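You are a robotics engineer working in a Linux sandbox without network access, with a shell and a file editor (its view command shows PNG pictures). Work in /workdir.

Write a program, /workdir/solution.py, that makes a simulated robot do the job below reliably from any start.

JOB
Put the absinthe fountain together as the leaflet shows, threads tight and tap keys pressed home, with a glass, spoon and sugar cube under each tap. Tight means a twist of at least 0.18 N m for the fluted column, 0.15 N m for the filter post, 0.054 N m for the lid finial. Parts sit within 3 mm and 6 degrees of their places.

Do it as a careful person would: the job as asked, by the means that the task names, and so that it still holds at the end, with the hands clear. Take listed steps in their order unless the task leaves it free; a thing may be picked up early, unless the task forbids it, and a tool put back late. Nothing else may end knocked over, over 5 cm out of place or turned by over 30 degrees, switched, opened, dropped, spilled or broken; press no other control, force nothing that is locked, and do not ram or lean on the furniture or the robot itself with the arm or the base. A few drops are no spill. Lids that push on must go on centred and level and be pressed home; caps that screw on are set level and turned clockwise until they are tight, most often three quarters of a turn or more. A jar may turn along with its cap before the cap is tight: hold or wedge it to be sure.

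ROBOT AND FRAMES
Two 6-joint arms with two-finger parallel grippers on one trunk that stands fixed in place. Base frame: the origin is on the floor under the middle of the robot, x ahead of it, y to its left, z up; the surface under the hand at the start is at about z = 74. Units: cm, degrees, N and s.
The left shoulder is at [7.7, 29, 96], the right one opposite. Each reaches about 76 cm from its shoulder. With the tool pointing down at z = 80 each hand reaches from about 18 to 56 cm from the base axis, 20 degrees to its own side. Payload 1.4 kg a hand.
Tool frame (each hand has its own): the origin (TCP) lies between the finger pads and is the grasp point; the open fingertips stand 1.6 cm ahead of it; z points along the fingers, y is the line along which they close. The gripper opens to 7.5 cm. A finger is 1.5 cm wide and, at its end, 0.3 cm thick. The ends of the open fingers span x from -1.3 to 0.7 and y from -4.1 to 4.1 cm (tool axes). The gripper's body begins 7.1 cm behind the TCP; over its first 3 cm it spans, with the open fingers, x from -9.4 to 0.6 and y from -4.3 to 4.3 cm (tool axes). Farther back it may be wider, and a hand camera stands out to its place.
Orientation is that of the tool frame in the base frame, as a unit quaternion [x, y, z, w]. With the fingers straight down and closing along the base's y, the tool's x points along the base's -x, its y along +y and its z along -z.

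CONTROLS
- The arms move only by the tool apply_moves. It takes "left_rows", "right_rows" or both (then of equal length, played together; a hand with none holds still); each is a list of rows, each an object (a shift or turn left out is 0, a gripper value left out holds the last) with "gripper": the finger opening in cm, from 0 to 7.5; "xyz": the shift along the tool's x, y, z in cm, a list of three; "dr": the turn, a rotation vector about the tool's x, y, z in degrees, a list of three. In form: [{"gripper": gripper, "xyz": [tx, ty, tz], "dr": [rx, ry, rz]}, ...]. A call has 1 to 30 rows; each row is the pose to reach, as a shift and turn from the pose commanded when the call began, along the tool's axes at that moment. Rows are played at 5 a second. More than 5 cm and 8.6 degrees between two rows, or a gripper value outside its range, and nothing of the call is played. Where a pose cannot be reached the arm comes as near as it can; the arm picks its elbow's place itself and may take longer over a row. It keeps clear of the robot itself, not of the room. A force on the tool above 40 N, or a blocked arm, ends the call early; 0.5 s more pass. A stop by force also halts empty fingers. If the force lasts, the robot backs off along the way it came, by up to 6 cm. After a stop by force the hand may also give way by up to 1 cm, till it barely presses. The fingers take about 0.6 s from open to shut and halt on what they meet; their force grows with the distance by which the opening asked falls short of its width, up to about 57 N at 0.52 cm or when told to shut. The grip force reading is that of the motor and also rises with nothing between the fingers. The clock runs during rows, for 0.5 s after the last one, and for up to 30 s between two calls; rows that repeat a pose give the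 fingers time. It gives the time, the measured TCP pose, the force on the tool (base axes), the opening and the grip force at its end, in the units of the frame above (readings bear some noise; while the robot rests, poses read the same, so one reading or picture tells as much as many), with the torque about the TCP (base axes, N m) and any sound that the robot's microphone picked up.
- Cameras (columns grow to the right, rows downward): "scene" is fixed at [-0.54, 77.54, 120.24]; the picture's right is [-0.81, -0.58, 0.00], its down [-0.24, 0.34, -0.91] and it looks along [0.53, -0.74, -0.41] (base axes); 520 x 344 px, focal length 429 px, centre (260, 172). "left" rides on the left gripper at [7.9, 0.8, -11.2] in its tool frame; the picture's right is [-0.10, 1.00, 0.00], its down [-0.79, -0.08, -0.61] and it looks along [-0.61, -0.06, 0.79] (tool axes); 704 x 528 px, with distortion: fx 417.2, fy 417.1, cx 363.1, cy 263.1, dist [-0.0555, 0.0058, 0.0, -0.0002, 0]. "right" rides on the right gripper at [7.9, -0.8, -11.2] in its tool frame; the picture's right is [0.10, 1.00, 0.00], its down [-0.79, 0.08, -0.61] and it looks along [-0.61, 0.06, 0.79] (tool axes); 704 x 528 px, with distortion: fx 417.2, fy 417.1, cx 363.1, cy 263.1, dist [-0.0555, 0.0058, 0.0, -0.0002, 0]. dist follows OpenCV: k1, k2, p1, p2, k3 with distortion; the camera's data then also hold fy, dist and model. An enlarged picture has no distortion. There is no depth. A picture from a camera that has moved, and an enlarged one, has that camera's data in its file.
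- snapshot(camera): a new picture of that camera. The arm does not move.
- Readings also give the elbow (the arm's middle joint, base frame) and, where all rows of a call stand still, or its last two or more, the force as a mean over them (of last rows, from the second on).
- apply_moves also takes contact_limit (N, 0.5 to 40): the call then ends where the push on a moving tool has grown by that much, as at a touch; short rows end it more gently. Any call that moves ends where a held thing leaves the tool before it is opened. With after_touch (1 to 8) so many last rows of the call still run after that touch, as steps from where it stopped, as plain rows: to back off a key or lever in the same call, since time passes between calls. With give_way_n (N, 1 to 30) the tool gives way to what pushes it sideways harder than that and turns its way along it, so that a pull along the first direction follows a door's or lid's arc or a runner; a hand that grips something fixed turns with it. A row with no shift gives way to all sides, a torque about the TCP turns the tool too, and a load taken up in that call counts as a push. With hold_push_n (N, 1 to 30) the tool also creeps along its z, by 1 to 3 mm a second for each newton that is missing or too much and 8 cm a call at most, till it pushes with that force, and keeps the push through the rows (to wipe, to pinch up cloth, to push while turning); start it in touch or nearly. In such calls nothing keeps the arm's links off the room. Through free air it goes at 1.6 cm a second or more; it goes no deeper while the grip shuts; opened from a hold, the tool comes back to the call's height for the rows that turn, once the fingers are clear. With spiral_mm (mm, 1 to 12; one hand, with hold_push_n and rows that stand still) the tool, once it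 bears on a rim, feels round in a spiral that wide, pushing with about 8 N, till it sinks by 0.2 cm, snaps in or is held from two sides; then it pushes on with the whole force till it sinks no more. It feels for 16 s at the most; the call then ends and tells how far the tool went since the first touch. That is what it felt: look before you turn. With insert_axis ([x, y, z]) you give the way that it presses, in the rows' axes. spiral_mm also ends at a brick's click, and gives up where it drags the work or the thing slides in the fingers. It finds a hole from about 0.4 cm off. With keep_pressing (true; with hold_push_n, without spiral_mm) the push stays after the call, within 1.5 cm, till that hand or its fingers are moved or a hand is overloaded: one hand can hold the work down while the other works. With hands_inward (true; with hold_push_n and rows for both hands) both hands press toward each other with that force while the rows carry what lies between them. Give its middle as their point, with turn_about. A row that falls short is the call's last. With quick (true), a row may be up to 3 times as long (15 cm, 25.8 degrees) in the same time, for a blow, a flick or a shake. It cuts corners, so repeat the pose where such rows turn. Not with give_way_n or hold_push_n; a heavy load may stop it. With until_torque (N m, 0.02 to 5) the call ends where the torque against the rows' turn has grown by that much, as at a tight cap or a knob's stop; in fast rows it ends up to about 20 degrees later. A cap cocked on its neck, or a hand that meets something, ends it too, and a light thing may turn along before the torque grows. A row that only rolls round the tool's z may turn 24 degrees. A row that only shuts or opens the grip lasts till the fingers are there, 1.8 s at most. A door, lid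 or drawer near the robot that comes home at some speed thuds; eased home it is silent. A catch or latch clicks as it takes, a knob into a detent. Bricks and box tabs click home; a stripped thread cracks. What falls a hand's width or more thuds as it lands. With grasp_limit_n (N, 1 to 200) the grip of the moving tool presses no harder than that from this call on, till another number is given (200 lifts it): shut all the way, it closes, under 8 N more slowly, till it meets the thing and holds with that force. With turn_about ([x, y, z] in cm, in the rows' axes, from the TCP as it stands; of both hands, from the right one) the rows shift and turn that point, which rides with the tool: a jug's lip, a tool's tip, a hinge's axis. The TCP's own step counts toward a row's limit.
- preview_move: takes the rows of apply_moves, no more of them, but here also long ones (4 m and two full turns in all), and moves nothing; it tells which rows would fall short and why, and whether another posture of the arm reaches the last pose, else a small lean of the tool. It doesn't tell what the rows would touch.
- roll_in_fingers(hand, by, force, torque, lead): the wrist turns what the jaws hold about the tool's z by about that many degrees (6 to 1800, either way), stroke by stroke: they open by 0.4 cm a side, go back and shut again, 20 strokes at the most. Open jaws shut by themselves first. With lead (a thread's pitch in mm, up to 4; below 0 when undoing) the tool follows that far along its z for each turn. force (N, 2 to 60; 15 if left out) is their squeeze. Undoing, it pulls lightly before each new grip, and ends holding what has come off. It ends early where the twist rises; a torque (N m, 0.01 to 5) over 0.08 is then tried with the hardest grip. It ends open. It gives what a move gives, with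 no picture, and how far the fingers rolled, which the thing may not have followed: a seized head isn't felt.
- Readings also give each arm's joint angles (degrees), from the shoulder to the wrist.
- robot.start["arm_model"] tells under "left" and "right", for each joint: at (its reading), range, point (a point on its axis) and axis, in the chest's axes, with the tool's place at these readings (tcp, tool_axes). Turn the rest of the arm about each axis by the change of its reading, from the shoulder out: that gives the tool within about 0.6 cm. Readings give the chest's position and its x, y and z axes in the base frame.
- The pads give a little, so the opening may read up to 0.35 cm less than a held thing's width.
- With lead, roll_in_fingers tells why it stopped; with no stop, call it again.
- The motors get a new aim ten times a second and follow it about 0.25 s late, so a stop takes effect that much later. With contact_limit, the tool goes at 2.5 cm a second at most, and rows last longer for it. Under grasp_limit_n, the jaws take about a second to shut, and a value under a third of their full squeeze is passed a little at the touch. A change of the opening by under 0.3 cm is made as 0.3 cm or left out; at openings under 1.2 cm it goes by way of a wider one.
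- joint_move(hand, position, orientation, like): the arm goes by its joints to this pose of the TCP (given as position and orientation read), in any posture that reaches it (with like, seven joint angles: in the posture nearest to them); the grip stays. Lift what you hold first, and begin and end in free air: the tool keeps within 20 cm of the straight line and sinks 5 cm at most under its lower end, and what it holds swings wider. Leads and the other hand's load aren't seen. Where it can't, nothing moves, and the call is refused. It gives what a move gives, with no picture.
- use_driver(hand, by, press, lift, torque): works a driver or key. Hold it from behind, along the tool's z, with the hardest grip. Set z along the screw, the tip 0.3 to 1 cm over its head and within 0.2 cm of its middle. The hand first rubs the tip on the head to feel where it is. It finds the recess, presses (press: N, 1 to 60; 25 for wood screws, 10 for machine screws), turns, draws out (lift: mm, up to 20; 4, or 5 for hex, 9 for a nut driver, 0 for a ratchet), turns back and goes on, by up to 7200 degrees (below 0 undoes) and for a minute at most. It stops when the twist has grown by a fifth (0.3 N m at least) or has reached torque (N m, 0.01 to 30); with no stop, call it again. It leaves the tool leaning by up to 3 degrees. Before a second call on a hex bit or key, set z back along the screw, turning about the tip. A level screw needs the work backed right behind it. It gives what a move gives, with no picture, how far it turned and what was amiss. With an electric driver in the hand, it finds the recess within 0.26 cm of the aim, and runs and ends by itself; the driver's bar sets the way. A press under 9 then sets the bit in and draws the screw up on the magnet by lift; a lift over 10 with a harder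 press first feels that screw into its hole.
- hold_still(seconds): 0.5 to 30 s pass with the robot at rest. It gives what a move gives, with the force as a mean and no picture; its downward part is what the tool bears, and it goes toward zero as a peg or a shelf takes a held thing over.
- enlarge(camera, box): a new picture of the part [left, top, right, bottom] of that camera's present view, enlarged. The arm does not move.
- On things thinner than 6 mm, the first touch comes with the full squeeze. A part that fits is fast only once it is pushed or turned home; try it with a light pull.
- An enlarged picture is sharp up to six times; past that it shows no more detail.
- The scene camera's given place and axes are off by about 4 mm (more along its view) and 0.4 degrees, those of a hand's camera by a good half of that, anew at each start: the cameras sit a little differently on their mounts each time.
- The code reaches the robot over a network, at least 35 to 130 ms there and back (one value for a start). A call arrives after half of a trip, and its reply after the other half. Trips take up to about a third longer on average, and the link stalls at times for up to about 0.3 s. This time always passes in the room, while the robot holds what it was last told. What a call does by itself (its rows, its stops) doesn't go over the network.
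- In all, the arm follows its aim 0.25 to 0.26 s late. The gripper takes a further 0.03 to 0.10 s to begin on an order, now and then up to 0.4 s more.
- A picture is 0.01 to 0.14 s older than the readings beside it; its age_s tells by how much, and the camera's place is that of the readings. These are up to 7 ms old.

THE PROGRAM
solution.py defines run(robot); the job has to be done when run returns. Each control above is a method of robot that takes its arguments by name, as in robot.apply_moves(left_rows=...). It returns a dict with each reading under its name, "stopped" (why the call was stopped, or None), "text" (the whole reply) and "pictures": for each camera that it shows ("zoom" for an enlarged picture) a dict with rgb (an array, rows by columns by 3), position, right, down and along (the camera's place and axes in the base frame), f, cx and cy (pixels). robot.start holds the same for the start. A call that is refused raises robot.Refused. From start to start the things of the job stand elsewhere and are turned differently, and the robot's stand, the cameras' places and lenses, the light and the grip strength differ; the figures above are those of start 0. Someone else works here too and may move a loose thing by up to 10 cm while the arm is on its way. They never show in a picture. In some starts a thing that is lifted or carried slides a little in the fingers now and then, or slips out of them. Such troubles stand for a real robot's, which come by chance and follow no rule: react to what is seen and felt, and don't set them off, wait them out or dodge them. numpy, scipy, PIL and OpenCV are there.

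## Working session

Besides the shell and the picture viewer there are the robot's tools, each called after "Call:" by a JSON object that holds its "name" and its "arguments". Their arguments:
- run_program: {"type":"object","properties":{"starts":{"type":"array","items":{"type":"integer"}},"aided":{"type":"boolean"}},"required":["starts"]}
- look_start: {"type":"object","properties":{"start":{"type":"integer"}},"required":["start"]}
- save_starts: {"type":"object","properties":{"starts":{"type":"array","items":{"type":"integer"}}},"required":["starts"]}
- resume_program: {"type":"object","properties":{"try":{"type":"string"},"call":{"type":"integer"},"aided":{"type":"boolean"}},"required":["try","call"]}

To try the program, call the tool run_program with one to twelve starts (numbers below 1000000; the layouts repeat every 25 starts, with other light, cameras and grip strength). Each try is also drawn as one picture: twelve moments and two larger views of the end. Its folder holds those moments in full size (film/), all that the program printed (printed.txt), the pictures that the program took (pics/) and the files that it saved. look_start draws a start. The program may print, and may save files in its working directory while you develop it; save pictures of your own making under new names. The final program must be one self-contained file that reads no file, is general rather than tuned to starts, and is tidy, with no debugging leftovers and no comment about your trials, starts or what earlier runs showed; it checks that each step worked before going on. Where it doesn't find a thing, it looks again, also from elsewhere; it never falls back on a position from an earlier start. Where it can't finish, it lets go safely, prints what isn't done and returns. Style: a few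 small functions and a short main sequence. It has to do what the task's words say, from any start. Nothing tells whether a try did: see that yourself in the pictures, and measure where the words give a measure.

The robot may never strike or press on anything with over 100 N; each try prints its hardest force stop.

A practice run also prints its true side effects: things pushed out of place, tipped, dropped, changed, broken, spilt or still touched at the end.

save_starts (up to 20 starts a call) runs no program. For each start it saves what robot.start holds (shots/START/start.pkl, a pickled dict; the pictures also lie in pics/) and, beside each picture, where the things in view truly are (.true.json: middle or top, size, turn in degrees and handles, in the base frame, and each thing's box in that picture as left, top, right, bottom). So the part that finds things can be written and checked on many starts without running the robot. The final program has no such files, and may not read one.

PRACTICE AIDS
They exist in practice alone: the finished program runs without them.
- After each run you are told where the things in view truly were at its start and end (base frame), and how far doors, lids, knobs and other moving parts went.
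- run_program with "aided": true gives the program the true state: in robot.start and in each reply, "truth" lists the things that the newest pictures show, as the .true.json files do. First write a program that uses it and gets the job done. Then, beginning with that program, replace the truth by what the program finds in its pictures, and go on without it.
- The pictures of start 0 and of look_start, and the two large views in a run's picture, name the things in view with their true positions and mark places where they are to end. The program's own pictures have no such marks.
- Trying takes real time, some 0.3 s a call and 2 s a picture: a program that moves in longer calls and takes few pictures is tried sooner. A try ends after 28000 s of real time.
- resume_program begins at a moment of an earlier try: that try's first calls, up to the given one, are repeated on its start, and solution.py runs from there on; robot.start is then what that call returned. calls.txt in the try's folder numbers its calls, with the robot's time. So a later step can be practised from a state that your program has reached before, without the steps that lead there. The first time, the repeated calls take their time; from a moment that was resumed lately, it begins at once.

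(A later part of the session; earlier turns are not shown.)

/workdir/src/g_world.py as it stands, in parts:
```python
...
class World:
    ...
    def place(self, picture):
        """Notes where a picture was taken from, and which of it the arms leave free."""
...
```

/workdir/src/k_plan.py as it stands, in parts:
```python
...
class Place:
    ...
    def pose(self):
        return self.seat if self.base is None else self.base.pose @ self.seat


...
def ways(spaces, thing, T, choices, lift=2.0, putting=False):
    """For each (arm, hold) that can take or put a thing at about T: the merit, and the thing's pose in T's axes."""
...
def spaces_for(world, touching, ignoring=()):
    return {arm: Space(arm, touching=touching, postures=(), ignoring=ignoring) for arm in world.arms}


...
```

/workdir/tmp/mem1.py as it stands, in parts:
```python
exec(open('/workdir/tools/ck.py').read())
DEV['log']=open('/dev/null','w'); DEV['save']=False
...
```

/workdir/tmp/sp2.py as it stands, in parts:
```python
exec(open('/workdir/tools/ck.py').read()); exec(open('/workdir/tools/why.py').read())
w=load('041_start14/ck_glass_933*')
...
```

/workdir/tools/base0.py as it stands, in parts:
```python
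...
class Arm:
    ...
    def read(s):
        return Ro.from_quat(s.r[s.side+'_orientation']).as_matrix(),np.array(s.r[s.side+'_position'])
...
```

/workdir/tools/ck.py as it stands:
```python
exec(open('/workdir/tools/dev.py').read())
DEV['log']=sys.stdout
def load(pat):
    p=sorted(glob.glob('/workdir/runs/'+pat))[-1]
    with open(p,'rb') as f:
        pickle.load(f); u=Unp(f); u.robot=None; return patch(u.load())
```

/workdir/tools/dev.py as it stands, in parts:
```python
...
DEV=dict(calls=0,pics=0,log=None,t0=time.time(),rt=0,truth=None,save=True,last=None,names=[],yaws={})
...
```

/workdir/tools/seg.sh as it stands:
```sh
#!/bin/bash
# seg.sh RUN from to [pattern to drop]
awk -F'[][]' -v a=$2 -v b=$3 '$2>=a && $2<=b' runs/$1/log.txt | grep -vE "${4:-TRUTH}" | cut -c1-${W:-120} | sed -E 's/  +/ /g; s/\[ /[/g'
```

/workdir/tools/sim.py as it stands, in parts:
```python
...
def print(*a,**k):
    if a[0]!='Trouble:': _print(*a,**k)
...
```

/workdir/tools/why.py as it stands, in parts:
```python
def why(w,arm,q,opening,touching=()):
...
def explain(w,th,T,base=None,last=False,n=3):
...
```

```bash
cd /workdir; W=150 tools/seg.sh 045_start34 564 564 zzz | grep -E "bowl|gasket|cross|knop|column|plinth"; W=150 tools/seg.sh 045_start34 405 452 "TRUTH|travel"; W=150 tools/seg.sh 045_start34 604 625 "TRUTH|travel|slide"
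```

```text
[564] carry FAILED the bowl does not go in
[564] TRUTH marble plinth [53.5, 3.6, 76.5] -91.0 0 [74.0, 79.0]
[564] TRUTH green knop [53.5, 3.6, 89.4] 135.0 0 [88.6, 90.2]
[564] TRUTH tap crosspiece [53.6, 3.5, 91.7] 77.0 0 [90.2, 93.2]
[564] TRUTH rubber gasket [53.6, 3.5, 93.4] -133.0 0 [93.2, 93.7]
[564] TRUTH fountain bowl [53.5, 3.8, 99.9] 157.0 3 [95.1, 104.8]
[564] TRUTH fluted column [53.5, 3.6, 86.6] -136.0 0 [77.8, 95.4]
[564] MISHAP the bowl does not go in ['attempt', 'mount', 'mount', 'carry', 'deliver', 'insert']
[405] slide right miss [0.07 0.03 -0.07] 0.1deg (1.0,) F[-1.2 -0.3 -0.7]
[406] see right column 0.57/0.46 n=16 shift [0.02 0. 0.01] turn 0.0
[406] see right gasket 0.82/0.75 n=92 shift [-0. -0.01 0.02] turn 0.1
[407] see left column 0.52/0.31 n=19 shift [-0. 0. 0.] turn 0.0
[407] see left gasket 0.78/0.76 n=67 shift [-0.01 -0.05 -0.02] turn 0.1
[407] align [-0.08 -0.03 -0.07 0.06 0.02 -0.11]
[408] slide right miss [0.1 0.11 0.45] 0.6deg (0.25, 0) F[4.6 3. 3.7]
[408] lower to 1.50 () got 1.96 lateral [0.09 0.13]
[409] feel_round 0.30 got 1.64 lateral [0.01 0.06]
[410] slide right miss [0.03 -0.03 -0.15] 0.1deg (0.25, 0) F[2.4 2.3 1. ]
[410] lower to 1.50 () got 1.35 lateral [0.03 -0.02]
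[411] slide right miss [0.03 -0.04 0.04] 0.2deg (0.4, 0.7) F[5.7 4.2 2.9]
[411] lower to 0.00 (0.7, 0.4) got 0.04 lateral [0.03 -0.04]
[413] grip right (4.43,) -> 4.39 0.0N
[414] slide right miss [0.2 0.13 -0.03] 0.3deg (0.7,) F[3.7 1.7 0.8]
[415] see right column 0.46/0.36 n=14 shift [0.12 0.01 0.01] turn 0.1
[415] see right gasket 0.82/0.82 n=91 shift [-0.01 -0. -0.01] turn 0.1
[416] see left column 0.56/0.47 n=30 shift [-0.04 -0. 0.02] turn 0.0
[416] see left gasket 0.82/0.82 n=92 shift [0.02 0. -0.01] turn 0.1
[416] carry gasket off [0.08 0.03 0. 0. -0.02 0. ]
[417] CHECKPOINT gasket
[417] next_move bowl left fit pitch 36 merit -0.0 to goal
[420] see left bowl 0.75/0.73 n=185 shift [-0.11 0.02 -0.18] turn 0.3
[421] see right bowl 0.71/0.59 n=220 shift [-0.16 -0.08 -0.09] turn 0.3
[422] slide left miss [-0.06 -0.16 -0.12] 0.2deg (1.0,) F[-0.1 -0.4 0.7]
[423] see left bowl 0.64/0.63 n=191 shift [-0.04 0.01 -0.11] turn 0.2
[424] slide left miss [-0.08 -0.1 -0.09] 0.2deg (1.0,) F[0.7 0.5 1. ]
[425] slide left miss [0.03 0.06 -0.04] 0.3deg (1.0,) F[-1. -0.5 -1. ]
[426] grip left (0, 25) -> 0.54 24.3N
[427] grip left (0,) -> 0.54 24.1N
[428] slide left miss [-0.32 0.13 -0.6 ] 0.8deg (0.5,) F[0.2 0.3 -3.9]
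[429] see left bowl 0.42/0.37 n=193 shift [0.19 0.18 -0.23] turn 2.5
[429] weight bowl 2.23 in hand off [2.28 -0.74 -0.05 -0.03 0.39 0.1 ]
[429] detour need 2.0 3
[430] YAW {'bowl': -178.0}
[431] YAW {'bowl': 157.0}
[432] see left column 0.00/0.00 n=0 shift [0. 0. 0.] turn 0.0
[432] see left bowl 0.77/0.69 n=31 shift [-0.05 0.07 -0.13] turn 2.1
[433] see right column 0.70/0.63 n=31 shift [0.02 0.02 0.01] turn 0.0
[433] see right bowl 0.66/0.63 n=26 shift [-0.1 0.69 -0.14] turn 5.5
[434] see scene column 0.47/0.39 n=31 shift [0. -0. -0.02] turn 0.0
[434] see scene bowl 0.55/0.50 n=29 shift [0.02 0.02 0. ] turn 1.0
[435] slide left miss [-0.06 -0.17 0.4 ] 0.7deg (1.0,) F[10.4 -6.5 3.5]
[436] slide left miss [0.03 -0.13 0.3 ] 0.6deg (1.0,) F[-0.6 0.7 0. ]
[437] slide left miss [0.07 -0.07 0.31] 0.5deg (1.0,) F[-1.6 0.8 -0.9]
[438] slide left miss [0.01 -0.02 0.16] 0.1deg (1.0,) F[-1.7 1.3 -1.8]
[439] slide left miss [-0.04 0.11 -0.32] 0.3deg (1.0,) F[2.6 -0.6 -1.1]
[440] see left column 0.59/0.53 n=20 shift [-0.01 -0.13 -0.12] turn 0.2
[440] see left bowl 0.58/0.56 n=52 shift [0.13 0.06 0.05] turn 1.3
[441] see right column 0.42/0.28 n=31 shift [0.02 0.07 0.03] turn 0.0
[441] see right bowl 0.52/0.48 n=37 shift [0.09 -0.05 -0.03] turn 0.1
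[442] slide left miss [0.21 0.22 -0.1 ] 0.5deg (1.0,) F[-3.5 2.8 -3.6]
[443] slide left miss [0.06 0.03 -0.11] 0.4deg (1.0,) F[1.6 -0.6 -2.3]
[444] slide left miss [0.02 0.02 -0.11] 0.1deg (1.0,) F[-1.8 1.6 -4.1]
[445] slide left miss [0.03 0.08 -0.11] 0.3deg (1.0,) F[0.5 1. -2.5]
[446] slide left miss [0.02 -0.05 0.13] 0.2deg (1.0,) F[2.2 -0.4 -1.8]
[447] see left column 0.00/0.23 n=5 shift [-0.09 -0.11 -0.09] turn 0.2
[447] see left bowl 0.35/0.49 n=88 shift [0.02 -0.01 0.08] turn 0.2
[448] see right column 0.30/0.23 n=31 shift [0.01 0.02 0.01] turn 0.0
[448] see right bowl 0.63/0.58 n=36 shift [0.06 -0.12 -0.04] turn 0.1
[448] align [-0.01 -0.08 0.02 0.01 -0.04 0.04]
[449] slide left miss [-0.04 0.01 -0.05] 0.1deg (0.25, 0) F[0.6 -1.4 -0.8]
[449] lower to 1.00 () got 0.96 lateral [-0.04 0. ]
[450] slide left miss [-0.01 -0.04 0.53] 0.2deg (0.4, 0.7) F[1.4 -0.8 3.7]
[450] lower to 0.00 (0.7, 0.4) got 0.52 lateral [0.01 -0.07]
[451] YAW {'crosspiece': 90.0}
[451] slide left miss [-0.08 -0.01 0.52] 0.4deg (0.4, 2) F[-0.5 -0.5 2.3]
[451] lower to 0.00 (2, 0.4) got 0.52 lateral [-0.02 -0.06]
[452] slide left miss [-0.08 -0.01 0.39] 0.2deg (0.4, 4) F[0.1 -1.2 5.5]
[452] lower to 0.00 (4, 0.4) got 0.39 lateral [-0.05 -0.06]
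[604] feel_round 0.55 got 0.69 lateral [0.01 -0.11]
[605] lower to 1.00 () got 1.10 lateral [-0.07 0.01]
[606] lower to 0.00 (0.7, 0.4) got 0.59 lateral [-0.1 -0.02]
[607] lower to 0.00 (2, 0.4) got 0.50 lateral [-0.05 0.06]
[608] lower to 0.00 (4, 0.4) got 0.47 lateral [-0.06 0.08]
[610] see left column 0.40/0.34 n=25 shift [-0.15 -0.09 -0.12] turn 0.3
[610] see left bowl 0.56/0.50 n=65 shift [-0.01 0.02 0.06] turn 0.5
[611] see right column 0.37/0.34 n=28 shift [-0.03 -0.07 -0.06] turn 0.1
[611] see right bowl 0.55/0.53 n=34 shift [0.09 -0.07 -0.05] turn 0.5
[612] see scene column 0.25/0.21 n=29 shift [-0.01 0.01 0.02] turn 0.0
[612] see scene bowl 0.53/0.49 n=43 shift [0.1 0. 0.06] turn 0.4
[613] see scene plinth 0.70/0.69 n=324 shift [-0.01 0. 0.13] turn 0.1
[619] see left column 0.47/0.42 n=26 shift [-0.03 -0.09 -0.1 ] turn 0.2
[619] see left bowl 0.58/0.55 n=66 shift [-0.01 -0.01 0.11] turn 0.1
[620] see right column 0.39/0.28 n=30 shift [-0.05 0.03 0.02] turn 0.1
[620] see right bowl 0.51/0.48 n=36 shift [-0. -0.07 -0.1 ] turn 0.2
```

```bash
cd /workdir; python3 tools/mont.py /tmp/m.png 3 0.7 runs/045_start34/ov/0429.jpg runs/045_start34/ov/0433.jpg runs/045_start34/ov/0434.jpg runs/045_start34/ov/0441.jpg runs/045_start34/ov/0447.jpg runs/045_start34/ov/0448.jpg; grep -n -A6 '"bowl"' src/b_shapes.py | head -30
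```

```text
195:    "bowl": Shape(Lathe([(2.4, 0), (3.5, 0.45), (4.25, 1.3), (4.95, 4), (4.9, 4.8), (4.5, 8.2), (4.5, 9), (4.2, 9), (4.2, 8.9)],
196-                        step=0.35), clear=True),
197-    "post": Shape(Lathe([(0.44, 1), (0.44, 0), (1.2, 0), (1.2, 0.4), (0.85, 0.6), (0.85, 5.9), (1.3, 6.1), (1.3, 7.59),
198-                         (1.19, 7.7), (0, 7.7)])),
199-    "lid": Shape(Lathe([(0, 0), (4.05, 0), (4.05, 0.6), (4.65, 0.6), (4.65, 0.75), (3.2, 1.55), (0.9, 2.2), (0.9, 3.4),
200-                        (0.3, 3.4), (0.3, 4.3), (0.2, 4.4), (0, 4.4)], step=0.25)),
201-    "finial": Shape(Lathe([(0.35, 1), (0.35, 0), (1, 0), (1.11, 0.1), (1.11, 1.1), (0.66, 1.36), (0.76, 1.6), (0.87, 1.92),
```

View /tmp/m.png

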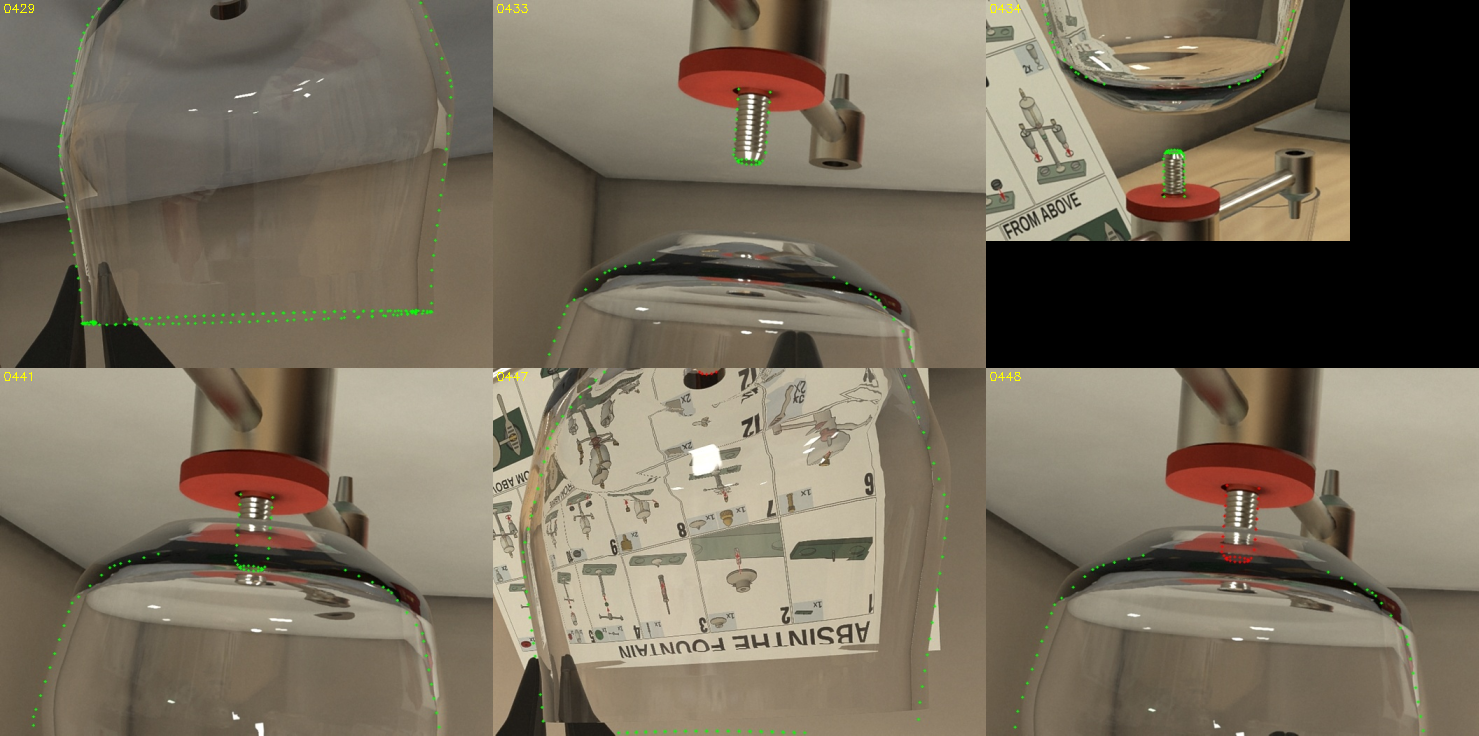

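```bash
cd /workdir; grep -a -E "MISHAP|next_move (spoon|glass|sugar)|CHECKPOINT (spoon|glass)" runs/045_start19/log.txt | cut -c1-140 | tail -14; n=$(grep -a "MISHAP the glass" runs/045_start19/log.txt | head -1 | sed -E 's/^\[([0-9]+)\].*/\1/'); W=135 tools/seg.sh 045_start19 $((n-62)) $n "TRUTH [^as]|travel|YAW" | tail -100
```

```text
[68] MISHAP the post is not where it should be ['attempt', 'fetch', 'carry', 'pick', 'pick', 'reach_for', 'confirm']
[551] MISHAP a thing slipped from the fingers ['attempt', 'mount', 'mount', 'carry', 'deliver', 'set_down', 'approach', 'travel', 'follow_s'
[578] next_move glass right fit pitch 26 merit -2.3 to [40.   20.   73.92]
[615] MISHAP the finial may have rolled ['attempt', 'mount', 'mount', 'carry', 'deliver']
[748] MISHAP the key may have rolled ['attempt', 'mount', 'mount', 'carry', 'deliver']
[971] next_move glass left fit pitch 26 merit -0.5 to goal
[1007] CHECKPOINT glass
[1007] next_move glass right fit pitch 22 merit -0.2 to goal
[1058] CHECKPOINT glass
[1058] next_move spoon right fit pitch 74 merit -2.5 to goal
[1080] MISHAP the glass is not where it should be ['attempt', 'mount', 'mount', 'carry', 'deliver', 'insert', 'align', 'confirm']
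[1018] grip right (0, 12) -> 5.85 8.3N
[1019] grip right (0,) -> 5.85 8.1N
[1020] slide right miss [0.12 -0.06 0.18] 0.4deg (0.5,) F[0.4 0.1 -3.1]
[1021] see right glass 0.57/0.56 n=243 shift [-0.1 0.03 -0.03] turn 0.3
[1021] weight glass 1.15 in hand off [-0.24 -0.47 -0.05 0.03 -0.04 0.05]
[1023] see right saucer 0.00/0.00 n=0 shift [0. 0. 0.] turn 0.0
[1023] see right glass 0.64/0.64 n=85 shift [-0. 0.02 -0.03] turn 0.3
[1024] see left saucer 0.74/0.72 n=123 shift [0.09 -0.03 -0.01] turn 0.1
[1024] see left glass 0.65/0.64 n=86 shift [0.02 0.06 0.02] turn 0.1
[1025] see scene saucer 0.57/0.54 n=75 shift [0.03 0.01 -0.01] turn 0.2
[1025] see scene glass 0.52/0.49 n=87 shift [0.07 0.03 -0.02] turn 0.1
[1026] slide right miss [-0.08 0.1 -0.07] 0.2deg (1.0,) F[0.5 -1. 0.4]
[1027] slide right miss [0.01 0.09 0.13] 0.3deg (1.0,) F[0.4 0.5 -3.6]
[1028] slide right miss [0.14 -0.01 0.07] 0.5deg (1.0,) F[-0.1 0.9 0.2]
[1029] slide right miss [0.09 -0.1 0. ] 0.3deg (1.0,) F[0.6 0.2 -2.1]
[1030] slide right miss [0.07 -0.06 -0.04] 0.1deg (1.0,) F[0.2 -0.8 -1.1]
[1031] see right saucer 0.55/0.51 n=58 shift [-0.02 -0.01 -0.01] turn 0.1
[1031] see right glass 0.64/0.64 n=85 shift [0. 0. -0.01] turn 0.1
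[1032] see left saucer 0.61/0.64 n=118 shift [-0.01 -0. 0.01] turn 0.1
[1032] see left glass 0.63/0.65 n=90 shift [-0.01 0.03 0.01] turn 0.1
[1033] slide right miss [0.02 -0. 0.07] 0.4deg (1.0,) F[4. 0.9 -5.1]
[1034] slide right miss [-0.12 -0.1 -0.18] 0.6deg (1.0,) F[-0.8 0.9 -1.3]
[1035] slide right miss [-0.06 0.02 -0.01] 0.2deg (1.0,) F[-1. -0.7 -0.6]
[1036] slide right miss [-0.06 0.02 -0.05] 0.4deg (1.0,) F[1.7 -0.3 -1.2]
[1037] slide right miss [-0.08 0. -0.1 ] 0.3deg (1.0,) F[0.5 -0.1 -1.4]
[1038] see right saucer 0.53/0.46 n=60 shift [-0.05 -0. -0.02] turn 0.1
[1038] see right glass 0.61/0.62 n=85 shift [0. -0. -0.02] turn 0.1
[1039] see left saucer 0.68/0.68 n=99 shift [-0. 0. 0.01] turn 0.0
[1039] see left glass 0.65/0.62 n=92 shift [0.01 -0.01 -0.02] turn 0.1
[1040] slide right miss [0.05 0.04 0.06] 0.3deg (1.0,) F[0.4 0.5 -0.7]
[1041] slide right miss [-0.08 -0.04 -0.11] 0.5deg (1.0,) F[0.1 0.2 -2.7]
[1042] slide right miss [-0.04 0.04 0.03] 0.2deg (1.0,) F[-0.9 0.2 -0.1]
[1043] slide right miss [0. -0.01 0.01] 0.1deg (1.0,) F[-0.4 -0.1 -0.6]
[1044] see right saucer 0.51/0.48 n=57 shift [-0.02 0.02 0.03] turn 0.1
[1044] see right glass 0.63/0.64 n=85 shift [0. 0. -0.02] turn 0.0
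[1045] see left saucer 0.61/0.64 n=114 shift [0. -0. 0.01] turn 0.0
[1045] see left glass 0.62/0.62 n=91 shift [0.03 0.02 -0.01] turn 0.1
[1045] align [0.06 0.12 -0.06 -0.02 0.01 0. ]
[1046] slide right miss [-0.13 0.04 0.04] 0.2deg (0.15,) F[-0.4 0.3 0. ]
[1047] slide right miss [0.17 -0. 0.16] 0.2deg (0.2,) F[-0.2 0. -3.1]
[1048] slide right miss [0.03 0. 0.05] 0.2deg (0.15,) F[-0.7 0.3 0.6]
[1049] slide right miss [0.09 0.01 0.07] 0.1deg (0.2,) F[0.3 0.4 -2.4]
[1050] slide right miss [0.16 0.01 0.07] 0.5deg (0.15,) F[-0.3 -0.3 0.8]
[1051] slide right miss [0.03 0.05 0.11] 0.3deg (0.2,) F[-4.1 -0.3 2.2]
[1052] slide right miss [0.1 0. 0.1] 0.5deg (0.15,) F[0. -0.9 0.1]
[1052] perch glass True [-0.01 -0.06 0.11]
[1054] grip right (6.75,) -> 6.75 0.0N
[1055] slide right miss [0.14 -0.03 0.14] 0.3deg (0.7,) F[1.5 0.7 -1.2]
[1056] see right saucer 0.77/0.74 n=69 shift [-0.05 -0.02 0.05] turn 0.1
[1056] see right glass 0.48/0.50 n=222 shift [-0.05 0.12 -0.05] turn 0.1
[1057] see left saucer 0.72/0.63 n=112 shift [0.02 -0.02 0.01] turn 0.1
[1057] see left glass 0.52/0.45 n=140 shift [-0.03 -0.02 0.02] turn 0.3
[1057] carry glass off [0.11 0.06 0. -0.09 0.03 0.1 ]
[1058] CHECKPOINT glass
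[1058] next_move spoon right fit pitch 74 merit -2.5 to goal
[1062] see right spoon 0.67/0.64 n=206 shift [0.03 0.02 0.02] turn 0.2
[1063] see left spoon 0.69/0.65 n=206 shift [-0.01 -0.08 -0.06] turn 0.4
[1064] slide right miss [-0.09 0. -0.07] 0.6deg (1.0,) F[-0.4 0.8 1.4]
[1065] see right spoon 0.69/0.68 n=206 shift [-0.06 0. -0.02] turn 0.1
[1066] slide right miss [-0.01 0.05 0.06] 0.4deg (1.0,) F[-0.9 -1.4 1.4]
[1067] grip right (0, 20) -> 1.29 15.6N
[1068] grip right (0,) -> 1.29 16.3N
[1069] slide right miss [0.28 -0.19 0.24] 0.8deg (0.5,) F[-4.7 3.8 0.7]
[1070] see right spoon 0.71/0.68 n=115 shift [0. 0.04 -0.02] turn 0.9
[1070] weight spoon 0.32 in hand off [0.51 0.3 -1.06 0.04 0.2 0.21]
[1070] detour need 2.0 4
[1073] see right glass 0.00/0.00 n=4 shift [0. 0. 0.] turn 0.0
[1073] see right spoon 0.82/0.80 n=94 shift [0.14 -0.44 0.37] turn 4.8
[1074] see left glass 0.11/0.10 n=91 shift [0. -0.04 -0.04] turn 0.2
[1074] see left spoon 0.69/0.50 n=141 shift [-0.17 0.01 -0.05] turn 0.7
[1075] see scene glass 0.24/0.04 n=118 shift [-0.04 0.07 -0.06] turn 0.8
[1075] see scene spoon 0.73/0.64 n=158 shift [0.01 -0.03 0.01] turn 0.2
[1076] see scene plinth 0.69/0.67 n=257 shift [-0. -0. 0.07] turn 0.0
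[1077] see left plinth 0.50/0.50 n=143 shift [-0.07 -0.03 0.04] turn 0.2
[1078] see right plinth 0.72/0.64 n=213 shift [-0.09 -0.02 0.09] turn 0.1
[1079] see right saucer 0.68/0.67 n=91 shift [-0.08 0. 0.07] turn 0.3
[1079] see right glass 0.22/0.22 n=76 shift [-0.01 0.1 0.1 ] turn 0.1
[1080] see left saucer 0.63/0.59 n=110 shift [-0.01 -0.02 -0.01] turn 0.2
[1080] see left glass 0.16/0.09 n=194 shift [-0.03 0. -0.1 ] turn 0.3
[1080] align FAILED the glass is not where it should be
[1080] carry FAILED the glass is not where it should be
[1080] TRUTH absinthe glass [49.5, 1.5, 77.5] -92.0 94 [73.0, 81.9]
[1080] TRUTH slotted spoon [23.1, -36.0, 75.6] -97.0 0 [75.5, 75.7]
[1080] TRUTH sugar cube [44.5, -25.9, 74.7] -128.0 0 [74.0, 75.5]
[1080] TRUTH absinthe glass [44.0, -18.1, 80.6] -112.0 0 [75.4, 85.9]
[1080] TRUTH slotted spoon [41.4, 2.0, 86.4] -179.0 5 [85.7, 87.1]
[1080] TRUTH sugar cube [49.6, -27.0, 74.7] -69.0 0 [74.0, 75.5]
[1080] MISHAP the glass is not where it should be ['attempt', 'mount', 'mount', 'carry', 'deliver', 'insert', 'align', 'confirm']
```

```bash
cd /workdir; grep -a -E "MISHAP|next_move|FETCHED|find_again" runs/045_start15/log.txt | cut -c1-150 | uniq | head -50; ls runs/045_start15/*.pkl | tr '\n' ' ' | sed 's/runs\/045_start15\///g'; cat tools/why.py
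```

```text
[130] find_again column at [26.3  26.   77.19] lean 94
[131] next_move foot left fit pitch 55 merit -0.0 to goal
[165] next_move column left fit pitch 14 merit -1.7 to goal
[263] next_move knop right fit pitch 66 merit -0.2 to goal
[304] next_move crosspiece left fit pitch 48 merit -0.4 to goal
[333] next_move gasket left fit pitch 51 merit -0.7 to goal
[377] next_move bowl left fit pitch 36 merit -0.0 to goal
[410] next_move post left move pitch -25 merit -6.0 to [28.08 -8.67 75.43]
[435] next_move post right move pitch 26 merit -2.0 to [32.  8. 74.]
[459] next_move post right fit pitch 60 merit -0.3 to goal
[569] next_move lid right fit pitch 42 merit -0.0 to goal
[601] next_move finial left fit pitch -18 merit -3.4 to goal
[603] MISHAP found no free way ['attempt', 'mount', 'mount', 'carry', 'pick', 'pick', 'reach_for', 'approach', 'travel', 'route']
[605] next_move finial left grab pitch 55 merit -2.8 to [46.01 18.44 75.32]
[625] MISHAP the finial may have rolled ['attempt', 'mount', 'mount', 'carry', 'deliver']
[647] find_again finial at [46.32 18.59 75.3 ] lean 103
[647] next_move finial left fit pitch 14 merit 0.7 to goal
[731] next_move key left fit pitch 18 merit -1.2 to goal
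[781] next_move key left fit pitch -18 merit -4.3 to [42.   27.45 75.01]
[804] next_move key left fit pitch 18 merit -1.6 to goal
[872] next_move saucer right fit pitch 48 merit -2.9 to [40. 20. 74.]
[900] next_move saucer right fit pitch 40 merit -1.2 to goal
[927] next_move saucer right fit pitch 40 merit -1.6 to goal
[959] next_move glass right fit pitch 22 merit -0.8 to goal
[1004] next_move glass right fit pitch 22 merit -0.4 to goal
[1040] next_move spoon right move pitch 84 merit -2.0 to [ 42.53 -17.43  85.94]
[1069] next_move spoon right fit pitch 60 merit -0.5 to goal
[1115] next_move spoon right move pitch 84 merit -2.3 to [ 42.61 -17.43  85.96]
[1142] next_move spoon right fit pitch 60 merit -0.4 to goal
[1173] next_move FAILED found no way to move the sugar
[1173] MISHAP found no way to move the sugar ['attempt', 'mount', 'mount', 'next_move']
[1176] next_move FAILED found no way to move the sugar
[1176] MISHAP found no way to move the sugar ['attempt', 'mount', 'mount', 'next_move']
[1179] next_move FAILED found no way to move the sugar
[1179] MISHAP found no way to move the sugar ['attempt', 'mount', 'mount', 'next_move']
[1182] next_move FAILED found no way to move the sugar
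[1182] MISHAP found no way to move the sugar ['attempt', 'mount', 'mount', 'next_move']
[1185] next_move FAILED found no way to move the sugar
[1185] MISHAP found no way to move the sugar ['attempt', 'mount', 'mount', 'next_move']
[1188] next_move FAILED found no way to move the sugar
[1188] MISHAP found no way to move the sugar ['attempt', 'mount', 'mount', 'next_move']
[1191] next_move FAILED found no way to move the sugar
[1191] MISHAP found no way to move the sugar ['attempt', 'mount', 'mount', 'next_move']
[1194] next_move FAILED found no way to move the sugar
[1194] MISHAP found no way to move the sugar ['attempt', 'mount', 'mount', 'next_move']
[1197] next_move FAILED found no way to move the sugar
[1197] MISHAP found no way to move the sugar ['attempt', 'mount', 'mount', 'next_move']
[1200] next_move FAILED found no way to move the sugar
[1200] MISHAP found no way to move the sugar ['attempt', 'mount', 'mount', 'next_move']
[1203] next_move FAILED found no way to move the sugar
again_124.pkl again_643.pkl again_70.pkl ck_bowl_410.pkl ck_column_203.pkl ck_columndone_263.pkl ck_crosspiece_333.pkl ck_finial_679.pkl ck_finialdone_731.pkl ck_foot_165.pkl ck_gasket_377.pkl ck_glass_1004.pkl ck_glass_1040.pkl ck_key_765.pkl ck_key_804.pkl ck_key_857.pkl ck_keydone_781.pkl ck_keydone_872.pkl ck_knop_304.pkl ck_lid_601.pkl ck_post_435.pkl ck_post_459.pkl ck_post_486.pkl ck_postdone_569.pkl ck_saucer_900.pkl ck_saucer_927.pkl ck_saucer_959.pkl ck_spoon_1069.pkl ck_spoon_1115.pkl ck_spoon_1142.pkl ck_spoon_1173.pkl ck_stock_131.pkl first.pkl def why(w,arm,q,opening,touching=()):
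    fr=arm.shoulder.pose@links(arm.side,q); T=fr[-1]@HOME_TOOL; res=[]
    fing=np.concatenate([(FINGER_BALLS+(0,opening/2,0,0))*(1,s,1,1) for s in(1,-1)])
    G=dict(fing=(T,fing),palm=(T,PALM_BALLS),l2=(fr[2],LINK_BALLS[2]),l3=(fr[3],LINK_BALLS[3]))
    if arm.held: G['load']=(T,np.pad(apply(arm.held.local,arm.held.shape.cloud),((0,0),(0,1))))
    for n,(X,b) in G.items():
        P=apply(X,b[:,:3])
        for t in w.things:
            if t is arm.held or t in touching and n in('fing','load'): continue
            res.append(((cKDTree(apply(t.pose,t.shape.cloud)).query(P)[0]-b[:,3]).min(),n,t.kind))
        res.append(((cKDTree(np.concatenate([apply(a.shoulder.pose,MOUNT.cloud) for a in w.arms])).query(P)[0]-b[:,3]).min(),n,'mount'))
        res.append(((cKDTree(np.concatenate([apply(X,s.cloud) for s,X in arm.other.bodywork()])).query(P)[0]-b[:,3]).min(),n,'other'))
        res+=[((SLAB.gap(P)+.5-b[:,3]).min(),n,'slab'),((TRUNK.gap(P)-b[:,3]).min(),n,'trunk')]
        if n not in('fing','load'): res.append(((P[:,2]-TABLE-b[:,3]).min(),n,'table'))
    res.append((SLAB.gap(apply(arm.origin@forward(arm.side,q-arm.tool.offsets),np.r_[fing,PALM_BALLS][:,:3])).min()-.7,'hand','guard'))
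    return ' '.join('%s-%s %.1f'%(n,k,d) for d,n,k in sorted(res)[:3])
def explain(w,th,T,base=None,last=False,n=3):
    res=[]
    for arm in w.arms:
        sp=Space(arm,touching=[th,base or th.parent],postures=())
        for hold in HOLDS[th.kind]:
            if last and hold.use!='fit': continue
            for turn in range(0,360,PERIODS.get(th.kind,8)):
                op=hold.width+.9 if last else hold.opening; X=over_table((ground(th.shape,T) if hold.use=='grab' else T@spin(turn))@hold.pose,op)
                Xs=[X,hold.away(X),rise(th.place.entry+.5 if last else lift_of(th))@X]; q=arm.postures(np.array(Xs)); sl=arm.slack(q)
                if sl.min()>1: r=[sp.room(a,[o]) for a,o in zip(q,(op,op,hold.width))]; k=np.argmin(r); res.append((min(r),sl.min(),arm,Xs[k],q[k],hold,k,op))
                elif sl.min()>-12: k=sl.argmin(); res.append((-1+sl.min()/10,sl.min(),arm,Xs[k],q[k],hold,k,op))
                if hold.use=='grab': break
    print(th.kind,T[:3,3],'head %.0f'%heading(ground(th.shape,T)[:3,0]))
    for r,sl,arm,X,q,hold,k,op in sorted(res,key=lambda x:-x[0])[:n]:
        print('   ',arm.name,hold.use,'k%d pitch %.0f head %.0f slack %.0f room %.2f'%(k,np.degrees(np.arcsin(-X[2,2])),heading(X[:,2]),sl,r),q.round(),why(w,arm,q,op,[th,base or th.parent]))
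def draw(w,name,extra=()):
    ims=[]
    pts=[(apply(t.pose,t.shape.cloud),(90,90,90)) for t in w.things]+[(SLAB.surface(2),(200,200,200))]
    for a,col in zip(w.arms,((255,0,0),(0,0,255))): pts+=[(apply(T,s.cloud),col) for s,T in a.bodywork()]
    for a,q in extra: pts+=[(apply(T,s.cloud),(0,160,0)) for s,T in a.bodywork(q)]
    for f,size in((lambda p:np.c_[50-p[:,1],85-p[:,0]],(510,660)),(lambda p:np.c_[p[:,0],135-p[:,2]],(390,510))):
        im=np.full((*size,3),255,np.uint8)
        for P,col in pts:
            u=(f(P)*6).astype(int); u=u[(u>=0).all(1)&(u<size[::-1]).all(1)]; im[u[:,1],u[:,0]]=col
        ims.append(im)
    cv2.imwrite(name,hcat(ims))
```

```bash
cd /workdir; export OMP_NUM_THREADS=1 OPENBLAS_NUM_THREADS=1; cat > tmp/q15.py <<'E'
exec(open('/workdir/tools/ck.py').read()); exec(open('/workdir/tools/why.py').read())
DEV['log']=sys.stdout
w=load('045_start15/ck_spoon_1173*')
for s in w.parts[-2:]:
    print('place',s.place.pose[:3,3]); explain(w,s,s.pose,n=2); explain(w,s,s.place.pose,s.place.base,True,n=2)
w=load('045_start15/ck_stock*')
for s in w.parts[-2:]:
    earlier = w.loose[:w.loose.index(s)]
    was = [(t.parent, t.local) for t in earlier]
    for t in earlier: t.parent, t.local = t.place.base, t.place.seat
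    spaces = spaces_for(w, [s], [t for t in w.loose if t not in earlier + [s]])
    found = ways(spaces, s, s.pose, itertools.product(w.arms, HOLDS[s.kind]))
    print(s.position,sorted([(round(v+h.cost/2,2),a.name,h.use,round(np.degrees(np.arcsin(-h.pose[2,2]))),round(h.cost,1)) for (a,h),(v,_) in found.items()])[-4:])
    for t, (parent, local) in zip(earlier, was): t.parent, t.local = parent, local
E
python3 tmp/q15.py
```

```text
place [42.46  2.5  86.14]
sugar [34.03  1.26 73.98] head 20
    right grab k2 pitch 46 head 50 slack 33 room -0.09 [ 49.  28. 134. -26.  89.  -1.] l3-other -0.6 palm-spoon -0.1 fing-spoon 0.0
    left grab k2 pitch 44 head -85 slack 36 room -0.12 [ 34.  30. 129. -12.  56. -40.] fing-spoon -0.2 palm-spoon -0.1 fing-glass 0.5
sugar [42.46  2.5  86.14] head -179
    right fit k2 pitch 14 head 1 slack 12 room 1.18 [ 59.  29. 124. -36. 146.  22.] l3-other -0.7 palm-other -0.4 l2-other 0.4
    left fit k2 pitch 14 head 1 slack 17 room 1.18 [ 53.  25. 133. -44. 141.  20.] fing-crosspiece 1.4 fing-glass 1.8 fing-key 2.0
place [ 42.68 -17.57  86.16]
sugar [ 39.26 -27.65  74.  ] head 60
    right fit k0 pitch 74 head -31 slack 47 room 1.96 [  6.  26. 126.  16.  99.  34.] palm-spoon 2.6 palm-glass 2.6 fing-plinth 3.1
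    right fit k0 pitch 66 head -30 slack 39 room 1.89 [  8.  23. 133.   5. 105.  36.] palm-spoon 2.4 palm-glass 2.6 l3-key 2.8
sugar [ 42.68 -17.57  86.16] head -180
    right fit k2 pitch 14 head 0 slack 6 room 0.99 [ 33.   9. 161. -63. 121.   9.] fing-crosspiece 1.2 fing-key 1.8 fing-glass 1.8
    left fit k2 pitch 14 head 0 slack 7 room 0.99 [ 66.  53.  77.  -6. 153.  31.] l3-other -0.5 palm-other -0.3 fing-other -0.0
[34.01  1.27 73.97] []
[ 39.23 -27.64  73.97] [(np.float64(-0.04), 'right', 'fit', 74, 0.7), (np.float64(-0.04), 'right', 'grab', 60, 1.8), (np.float64(-0.02), 'right', 'grab', 60, 1.8), (np.float64(-0.01), 'right', 'grab', 60, 1.8)]
```

```bash
cd /workdir; grep -a -E "MISHAP|next_move|FETCHED|find_again|STRESS" runs/045_start30/log.txt | cut -c1-170 | sed -E "s/'attempt', 'mount', 'mount', //" | awk '{k=$0; sub(/^\[[0-9]+\]/,"",k); if(c[k]++<2) print}' | tail -22; echo;  grep -a -E "MISHAP|next_move|FETCHED|find_again|STRESS" runs/045_start27/log.txt | cut -c1-170 | sed -E "s/'attempt', 'mount', 'mount', //" | awk '{k=$0; sub(/^\[[0-9]+\]/,"",k); if(c[k]++<1) print}' | tail -14
```

```text
[420] next_move sugar right fit pitch 55 merit -2.5 to [34. -4. 74.]
[435] STRESS drop sugar from [28.31 17.47 81.93] rows 7
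[436] MISHAP a thing slipped from the fingers ['carry', 'deliver', 'set_down', 'approach', 'travel', 'follow_s']
[451] find_again sugar at [28.57 17.98 73.99] lean 1
[451] next_move post left move pitch -0 merit -4.0 to [ 22.   -17.85  75.43]
[451] MISHAP a place is out of reach ['carry', 'pick', 'pick', 'reach_for', 'approach', 'travel', 'route']
[453] next_move post left move pitch 8 merit -1.1 to [24.08  5.33 75.43]
[455] MISHAP a place is out of reach ['carry', 'pick', 'pick', 'reach_for', 'approach', 'travel', 'route']
[457] next_move post left move pitch 14 merit -1.0 to [24.08  5.33 75.43]
[464] MISHAP the arm fell short ['carry', 'pick', 'pick', 'reach_for', 'settle', 'glide', 'glide', 'slide', 'follow_s', 'follow', 'follow', '
[472] next_move post left move pitch -0 merit -1.0 to [37.92 27.33 75.43]
[474] next_move post left move pitch -0 merit -1.6 to [45.33 25.92 75.43]
[476] next_move post left move pitch 14 merit -1.7 to [51.33 25.92 75.43]
[478] next_move post left move pitch -0 merit -0.6 to [54.   16.15 75.43]
[482] next_move post left move pitch 8 merit -0.1 to [54.   29.85 75.43]
[484] next_move post left move pitch -0 merit 0.3 to [51.85 24.   75.43]
[486] next_move post left move pitch -0 merit -0.4 to [48.   20.15 75.43]
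[488] next_move post left move pitch -0 merit -0.4 to [57.92 28.67 75.43]
[490] next_move post left move pitch -0 merit -0.8 to [54.   16.15 75.43]
[494] next_move post left move pitch -0 merit -1.3 to [55.92 22.67 75.43]
[496] next_move post left move pitch 8 merit -1.0 to [56.   35.85 75.43]
[498] next_move post left move pitch -0 merit -1.2 to [ 22.   -11.85  75.43]

[1052] next_move saucer right fit pitch 48 merit -2.5 to [30. -4. 74.]
[1072] next_move saucer left fit pitch 40 merit -1.3 to goal
[1102] next_move saucer right fit pitch 40 merit -0.6 to goal
[1137] next_move glass right fit pitch 22 merit -1.1 to goal
[1174] next_move glass right fit pitch 22 merit -0.0 to goal
[1207] next_move spoon right fit pitch 60 merit -1.5 to goal
[1251] next_move spoon right fit pitch 60 merit -1.6 to goal
[1285] next_move spoon right fit pitch 51 merit -0.2 to goal
[1310] next_move spoon right fit pitch 51 merit -1.7 to [49.36 -7.49 85.95]
[1322] MISHAP a thing slipped from the fingers ['carry', 'deliver', 'insert', 'stage', 'approach', 'travel', 'follow_s', 'follow', 'follow', 
[1450] find_again spoon at [ 48.55 -13.95  74.  ] lean 0
[1450] next_move glass right fit pitch 26 merit 0.1 to goal
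[1479] next_move FAILED found no way to move the spoon
[1479] MISHAP found no way to move the spoon ['next_move']
```

```bash
cd /workdir; export OMP_NUM_THREADS=1 OPENBLAS_NUM_THREADS=1; grep -a -E "MISHAP|next_move|FETCHED|find_again|STRESS" runs/045_start30/log.txt | cut -c1-100 | head -22 | tail -14; W=150 tools/seg.sh 045_start30 451 472 "TRUTH [^f]|YAW"; ls runs/045_start30/*.pkl | sed 's/.*\///' | tr '\n' ' '
```

```text
[234] STRESS drop crosspiece from [22.45 -2.87 76.74] rows 2
[235] MISHAP a thing slipped from the fingers ['attempt', 'mount', 'mount', 'carry', 'deliver', 'ins
[263] find_again crosspiece at [22.35 -3.45 74.04] lean 0
[263] next_move crosspiece right fit pitch 51 merit -0.7 to goal
[298] next_move gasket right fit pitch 51 merit -0.7 to goal
[310] STRESS drop gasket from [30.3  -6.11 80.85] rows 3
[311] MISHAP a thing slipped from the fingers ['attempt', 'mount', 'mount', 'carry', 'deliver', 'ins
[338] find_again gasket at [30.28 -6.22 75.41] lean 0
[338] next_move gasket left fit pitch 51 merit -0.3 to goal
[370] next_move bowl left fit pitch 36 merit -0.0 to goal
[420] next_move sugar right fit pitch 55 merit -2.5 to [34. -4. 74.]
[435] STRESS drop sugar from [28.31 17.47 81.93] rows 7
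[436] MISHAP a thing slipped from the fingers ['attempt', 'mount', 'mount', 'carry', 'deliver', 'set
[451] find_again sugar at [28.57 17.98 73.99] lean 1
[451] see left sugar 0.66/0.58 n=114 shift [0. -0.02 0.06] turn 0.3
[451] is_there sugar True [28.57 17.98 73.99]
[451] find_again sugar at [28.57 17.98 73.99] lean 1
[451] next_move post left move pitch -0 merit -4.0 to [22. -17.85 75.43]
[451] travel FAILED found no free way
[451] travel FAILED a place is out of reach
[451] travel FAILED found no free way
[451] travel FAILED a place is out of reach
[451] carry FAILED a place is out of reach
[451] TRUTH fountain bowl [44.0, 1.9, 98.2] 168.0 0 [93.7, 102.7]
[451] TRUTH fluted column [44.0, 2.0, 86.6] 127.0 0 [77.8, 95.4]
[451] MISHAP a place is out of reach ['attempt', 'mount', 'mount', 'carry', 'pick', 'pick', 'reach_for', 'approach', 'travel', 'route']
[452] see scene plinth 0.71/0.71 n=316 shift [0. 0. 0.05] turn 0.1
[453] see left plinth 0.71/0.71 n=288 shift [0.07 -0.07 -0.08] turn 0.2
[453] next_move post left move pitch 8 merit -1.1 to [24.08 5.33 75.43]
[453] travel FAILED found no free way
[455] travel left to [24. 42. 103.] miss [-0.07 -0.06 0.01] 0.3deg
[455] travel FAILED found no free way
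[455] travel FAILED found no free way
[455] travel FAILED a place is out of reach
[455] travel FAILED found no free way
[455] travel FAILED a place is out of reach
[455] carry FAILED a place is out of reach
[455] TRUTH fountain bowl [44.0, 1.9, 98.2] 168.0 0 [93.7, 102.7]
[455] TRUTH fluted column [44.0, 2.0, 86.6] 127.0 0 [77.8, 95.4]
[455] MISHAP a place is out of reach ['attempt', 'mount', 'mount', 'carry', 'pick', 'pick', 'reach_for', 'approach', 'travel', 'route']
[456] see scene plinth 0.71/0.70 n=316 shift [0. 0. 0.06] turn 0.1
[457] see left plinth 0.64/0.56 n=110 shift [-0.03 0. 0. ] turn 0.1
[457] next_move post left move pitch 14 merit -1.0 to [24.08 5.33 75.43]
[457] travel FAILED found no free way
[458] travel left to [25.72 19.36 80.18] miss [-0.13 0.11 -0. ] 0.1deg
[459] see left post 0.66/0.62 n=195 shift [-0.08 -0.01 -0.14] turn 0.2
[460] see right post 0.69/0.53 n=226 shift [-0.11 0.07 -0.03] turn 0.2
[461] TEXT left hand out of reach, approached as far as the arm can: row 1 (row 1: the arm would meet the other arm; short by 1.1 cm and 1.0 degrees)
[462] slide left miss [-0.04 0.56 1.64] 0.4deg (1.0,) F[-0.6 0.7 0.1]
[463] TEXT left hand out of reach, approached as far as the arm can: row 1 (row 1: the arm would meet the other arm; short by 2.4 cm and 1.0 degrees)
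[464] slide FAILED the arm fell short
[464] carry FAILED the arm fell short
[464] TRUTH fountain bowl [44.0, 1.9, 98.2] 168.0 0 [93.7, 102.7]
[464] TRUTH fluted column [44.0, 2.0, 86.6] 127.0 0 [77.8, 95.4]
[464] MISHAP the arm fell short ['attempt', 'mount', 'mount', 'carry', 'pick', 'pick', 'reach_for', 'settle', 'glide', 'glide', 'slide', 'follow_s', '
[465] TEXT left hand out of reach, approached as far as the arm can: row 1 (row 1: the arm would meet the other arm; short by 1.5 cm and 0.0 degrees)
[467] grip left (3.9000000000000004,) -> 3.90 0.1N
[468] TEXT left hand out of reach, approached as far as the arm can: row 1 (row 1: the arm would meet the other arm; short by 0.5 cm and 0.0 degrees)
[469] slide left miss [-0.42 -0.8 -4.04] 0.3deg (0.7,) F[-4.8 1.9 2.5]
[471] see scene plinth 0.64/0.60 n=178 shift [0. 0. 0.07] turn 0.0
[472] see left plinth 0.66/0.64 n=93 shift [0.01 -0.07 0.03] turn 0.2
[472] next_move post left move pitch -0 merit -1.0 to [37.92 27.33 75.43]
[472] travel FAILED found no free way
[472] travel FAILED a place is out of reach
[472] travel FAILED found no free way
[472] travel FAILED a place is out of reach
[472] carry FAILED a place is out of reach
[472] TRUTH fountain bowl [44.0, 1.9, 98.2] 168.0 0 [93.7, 102.7]
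[472] TRUTH fluted column [44.0, 2.0, 86.6] 127.0 0 [77.8, 95.4]
[472] MISHAP a place is out of reach ['attempt', 'mount', 'mount', 'carry', 'pick', 'pick', 'reach_for', 'approach', 'travel', 'route']
again_216.pkl again_256.pkl again_331.pkl again_449.pkl ck_bowl_420.pkl ck_column_105.pkl ck_columndone_167.pkl ck_crosspiece_298.pkl ck_foot_79.pkl ck_gasket_370.pkl ck_knop_193.pkl ck_stock_51.pkl first.pkl 
```

```bash
cd /workdir; export OMP_NUM_THREADS=1 OPENBLAS_NUM_THREADS=1; W=150 tools/seg.sh 045_start30 436 451 "TRUTH|YAW|see|seek"; awk '$1>=444 && $1<=472' runs/045_start30/joints.txt | awk '{print $1,$2,$3,"|",$22,$23,$24,$25,$26,$27}'; cat tools/ck.py; cat tmp/f15.py | head -12
```

```text
[436] travel FAILED a thing slipped from the fingers
[436] carry FAILED a thing slipped from the fingers
[436] MISHAP a thing slipped from the fingers ['attempt', 'mount', 'mount', 'carry', 'deliver', 'set_down', 'approach', 'travel', 'follow_s']
[438] grip right (3.2,) -> 3.35 0.1N
[439] slide right miss [0.07 -0.05 -0.18] 0.1deg (0.7,) F[-1. 0.5 -0.6]
[442] travel FAILED found no free way
[443] travel FAILED found no free way
[443] travel FAILED found no free way
[443] travel FAILED a place is out of reach
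[443] travel FAILED found no free way
[444] travel left to [14.53 20.31 96.44] miss [-0.01 0.02 -0. ] 0.4deg
[445] travel FAILED found no free way
[446] travel left to [23.03 24.95 98.87] miss [0.01 0.02 0.06] 0.3deg
[447] travel FAILED found no free way
[448] travel left to [32.12 25.84 98.87] miss [-0.08 -0.07 0.06] 0.0deg
[449] travel FAILED found no free way
[449] travel FAILED a place is out of reach
[449] travel FAILED found no free way
[450] travel left to [32.33 26.31 99.62] miss [-0.07 -0.02 0.14] 0.3deg
[451] is_there sugar True [28.57 17.98 73.99]
[451] find_again sugar at [28.57 17.98 73.99] lean 1
[451] next_move post left move pitch -0 merit -4.0 to [22. -17.85 75.43]
[451] travel FAILED found no free way
[451] travel FAILED a place is out of reach
[451] travel FAILED found no free way
[451] travel FAILED a place is out of reach
[451] carry FAILED a place is out of reach
[451] MISHAP a place is out of reach ['attempt', 'mount', 'mount', 'carry', 'pick', 'pick', 'reach_for', 'approach', 'travel', 'route']
444 left 15 | 50.28 -34.33 131.119 72.485 97.236 34.824
446 left 18 | 25.579 -13.967 114.933 78.383 88.392 -34.77
448 left 24 | 18.774 -3.494 106.358 78.572 87.494 -101.369
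450 left 7 | 17.495 -3.057 104.072 80.729 87.537 -102.579
455 left 29 | -31.679 -13.174 104.447 77.789 88.064 -11.574
458 left 18 | 11.168 14.874 138.409 31.226 75.815 51.309
462 left 3 | 11.191 14.853 138.365 31.385 75.966 51.307
464 left 3 | 11.192 15.0 138.347 31.212 75.9 51.296
466 left 1 | 11.192 14.993 138.384 31.149 75.896 51.291
469 left 7 | 11.254 15.358 138.36 31.054 75.863 51.396
exec(open('/workdir/tools/dev.py').read())
DEV['log']=sys.stdout
def load(pat):
    p=sorted(glob.glob('/workdir/runs/'+pat))[-1]
    with open(p,'rb') as f:
        pickle.load(f); u=Unp(f); u.robot=None; return patch(u.load())
exec(open('/workdir/tools/ck.py').read())
import sys
for f in sys.argv[1:]:
    u=Unp(open('runs/'+f,'rb')); u.robot=None; w,pics,area,lost=u.load()
    t=time.time(); view=TopView(pics,area)
    for k,T,fit in _seek(w,view,[lost.kind],True if len(pics)<8 else view.table(),lost):
        print(f,k,apply(T,SHAPES[k].middle).round(1),'tilt %.0f head %.0f fit %.2f'%(lean(T),heading(T[:3,2]),fit),'%.0fs'%(time.time()-t))
        if fit>.3:
            lost.put(None,T,spread_of(k,T)); DEV['save']=False; refine(w,pics,[lost]); print('   ->',lost.centre.round(2),'%.1f %.1f'%(lean(lost.pose),heading(lost.pose[:3,2])))
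```

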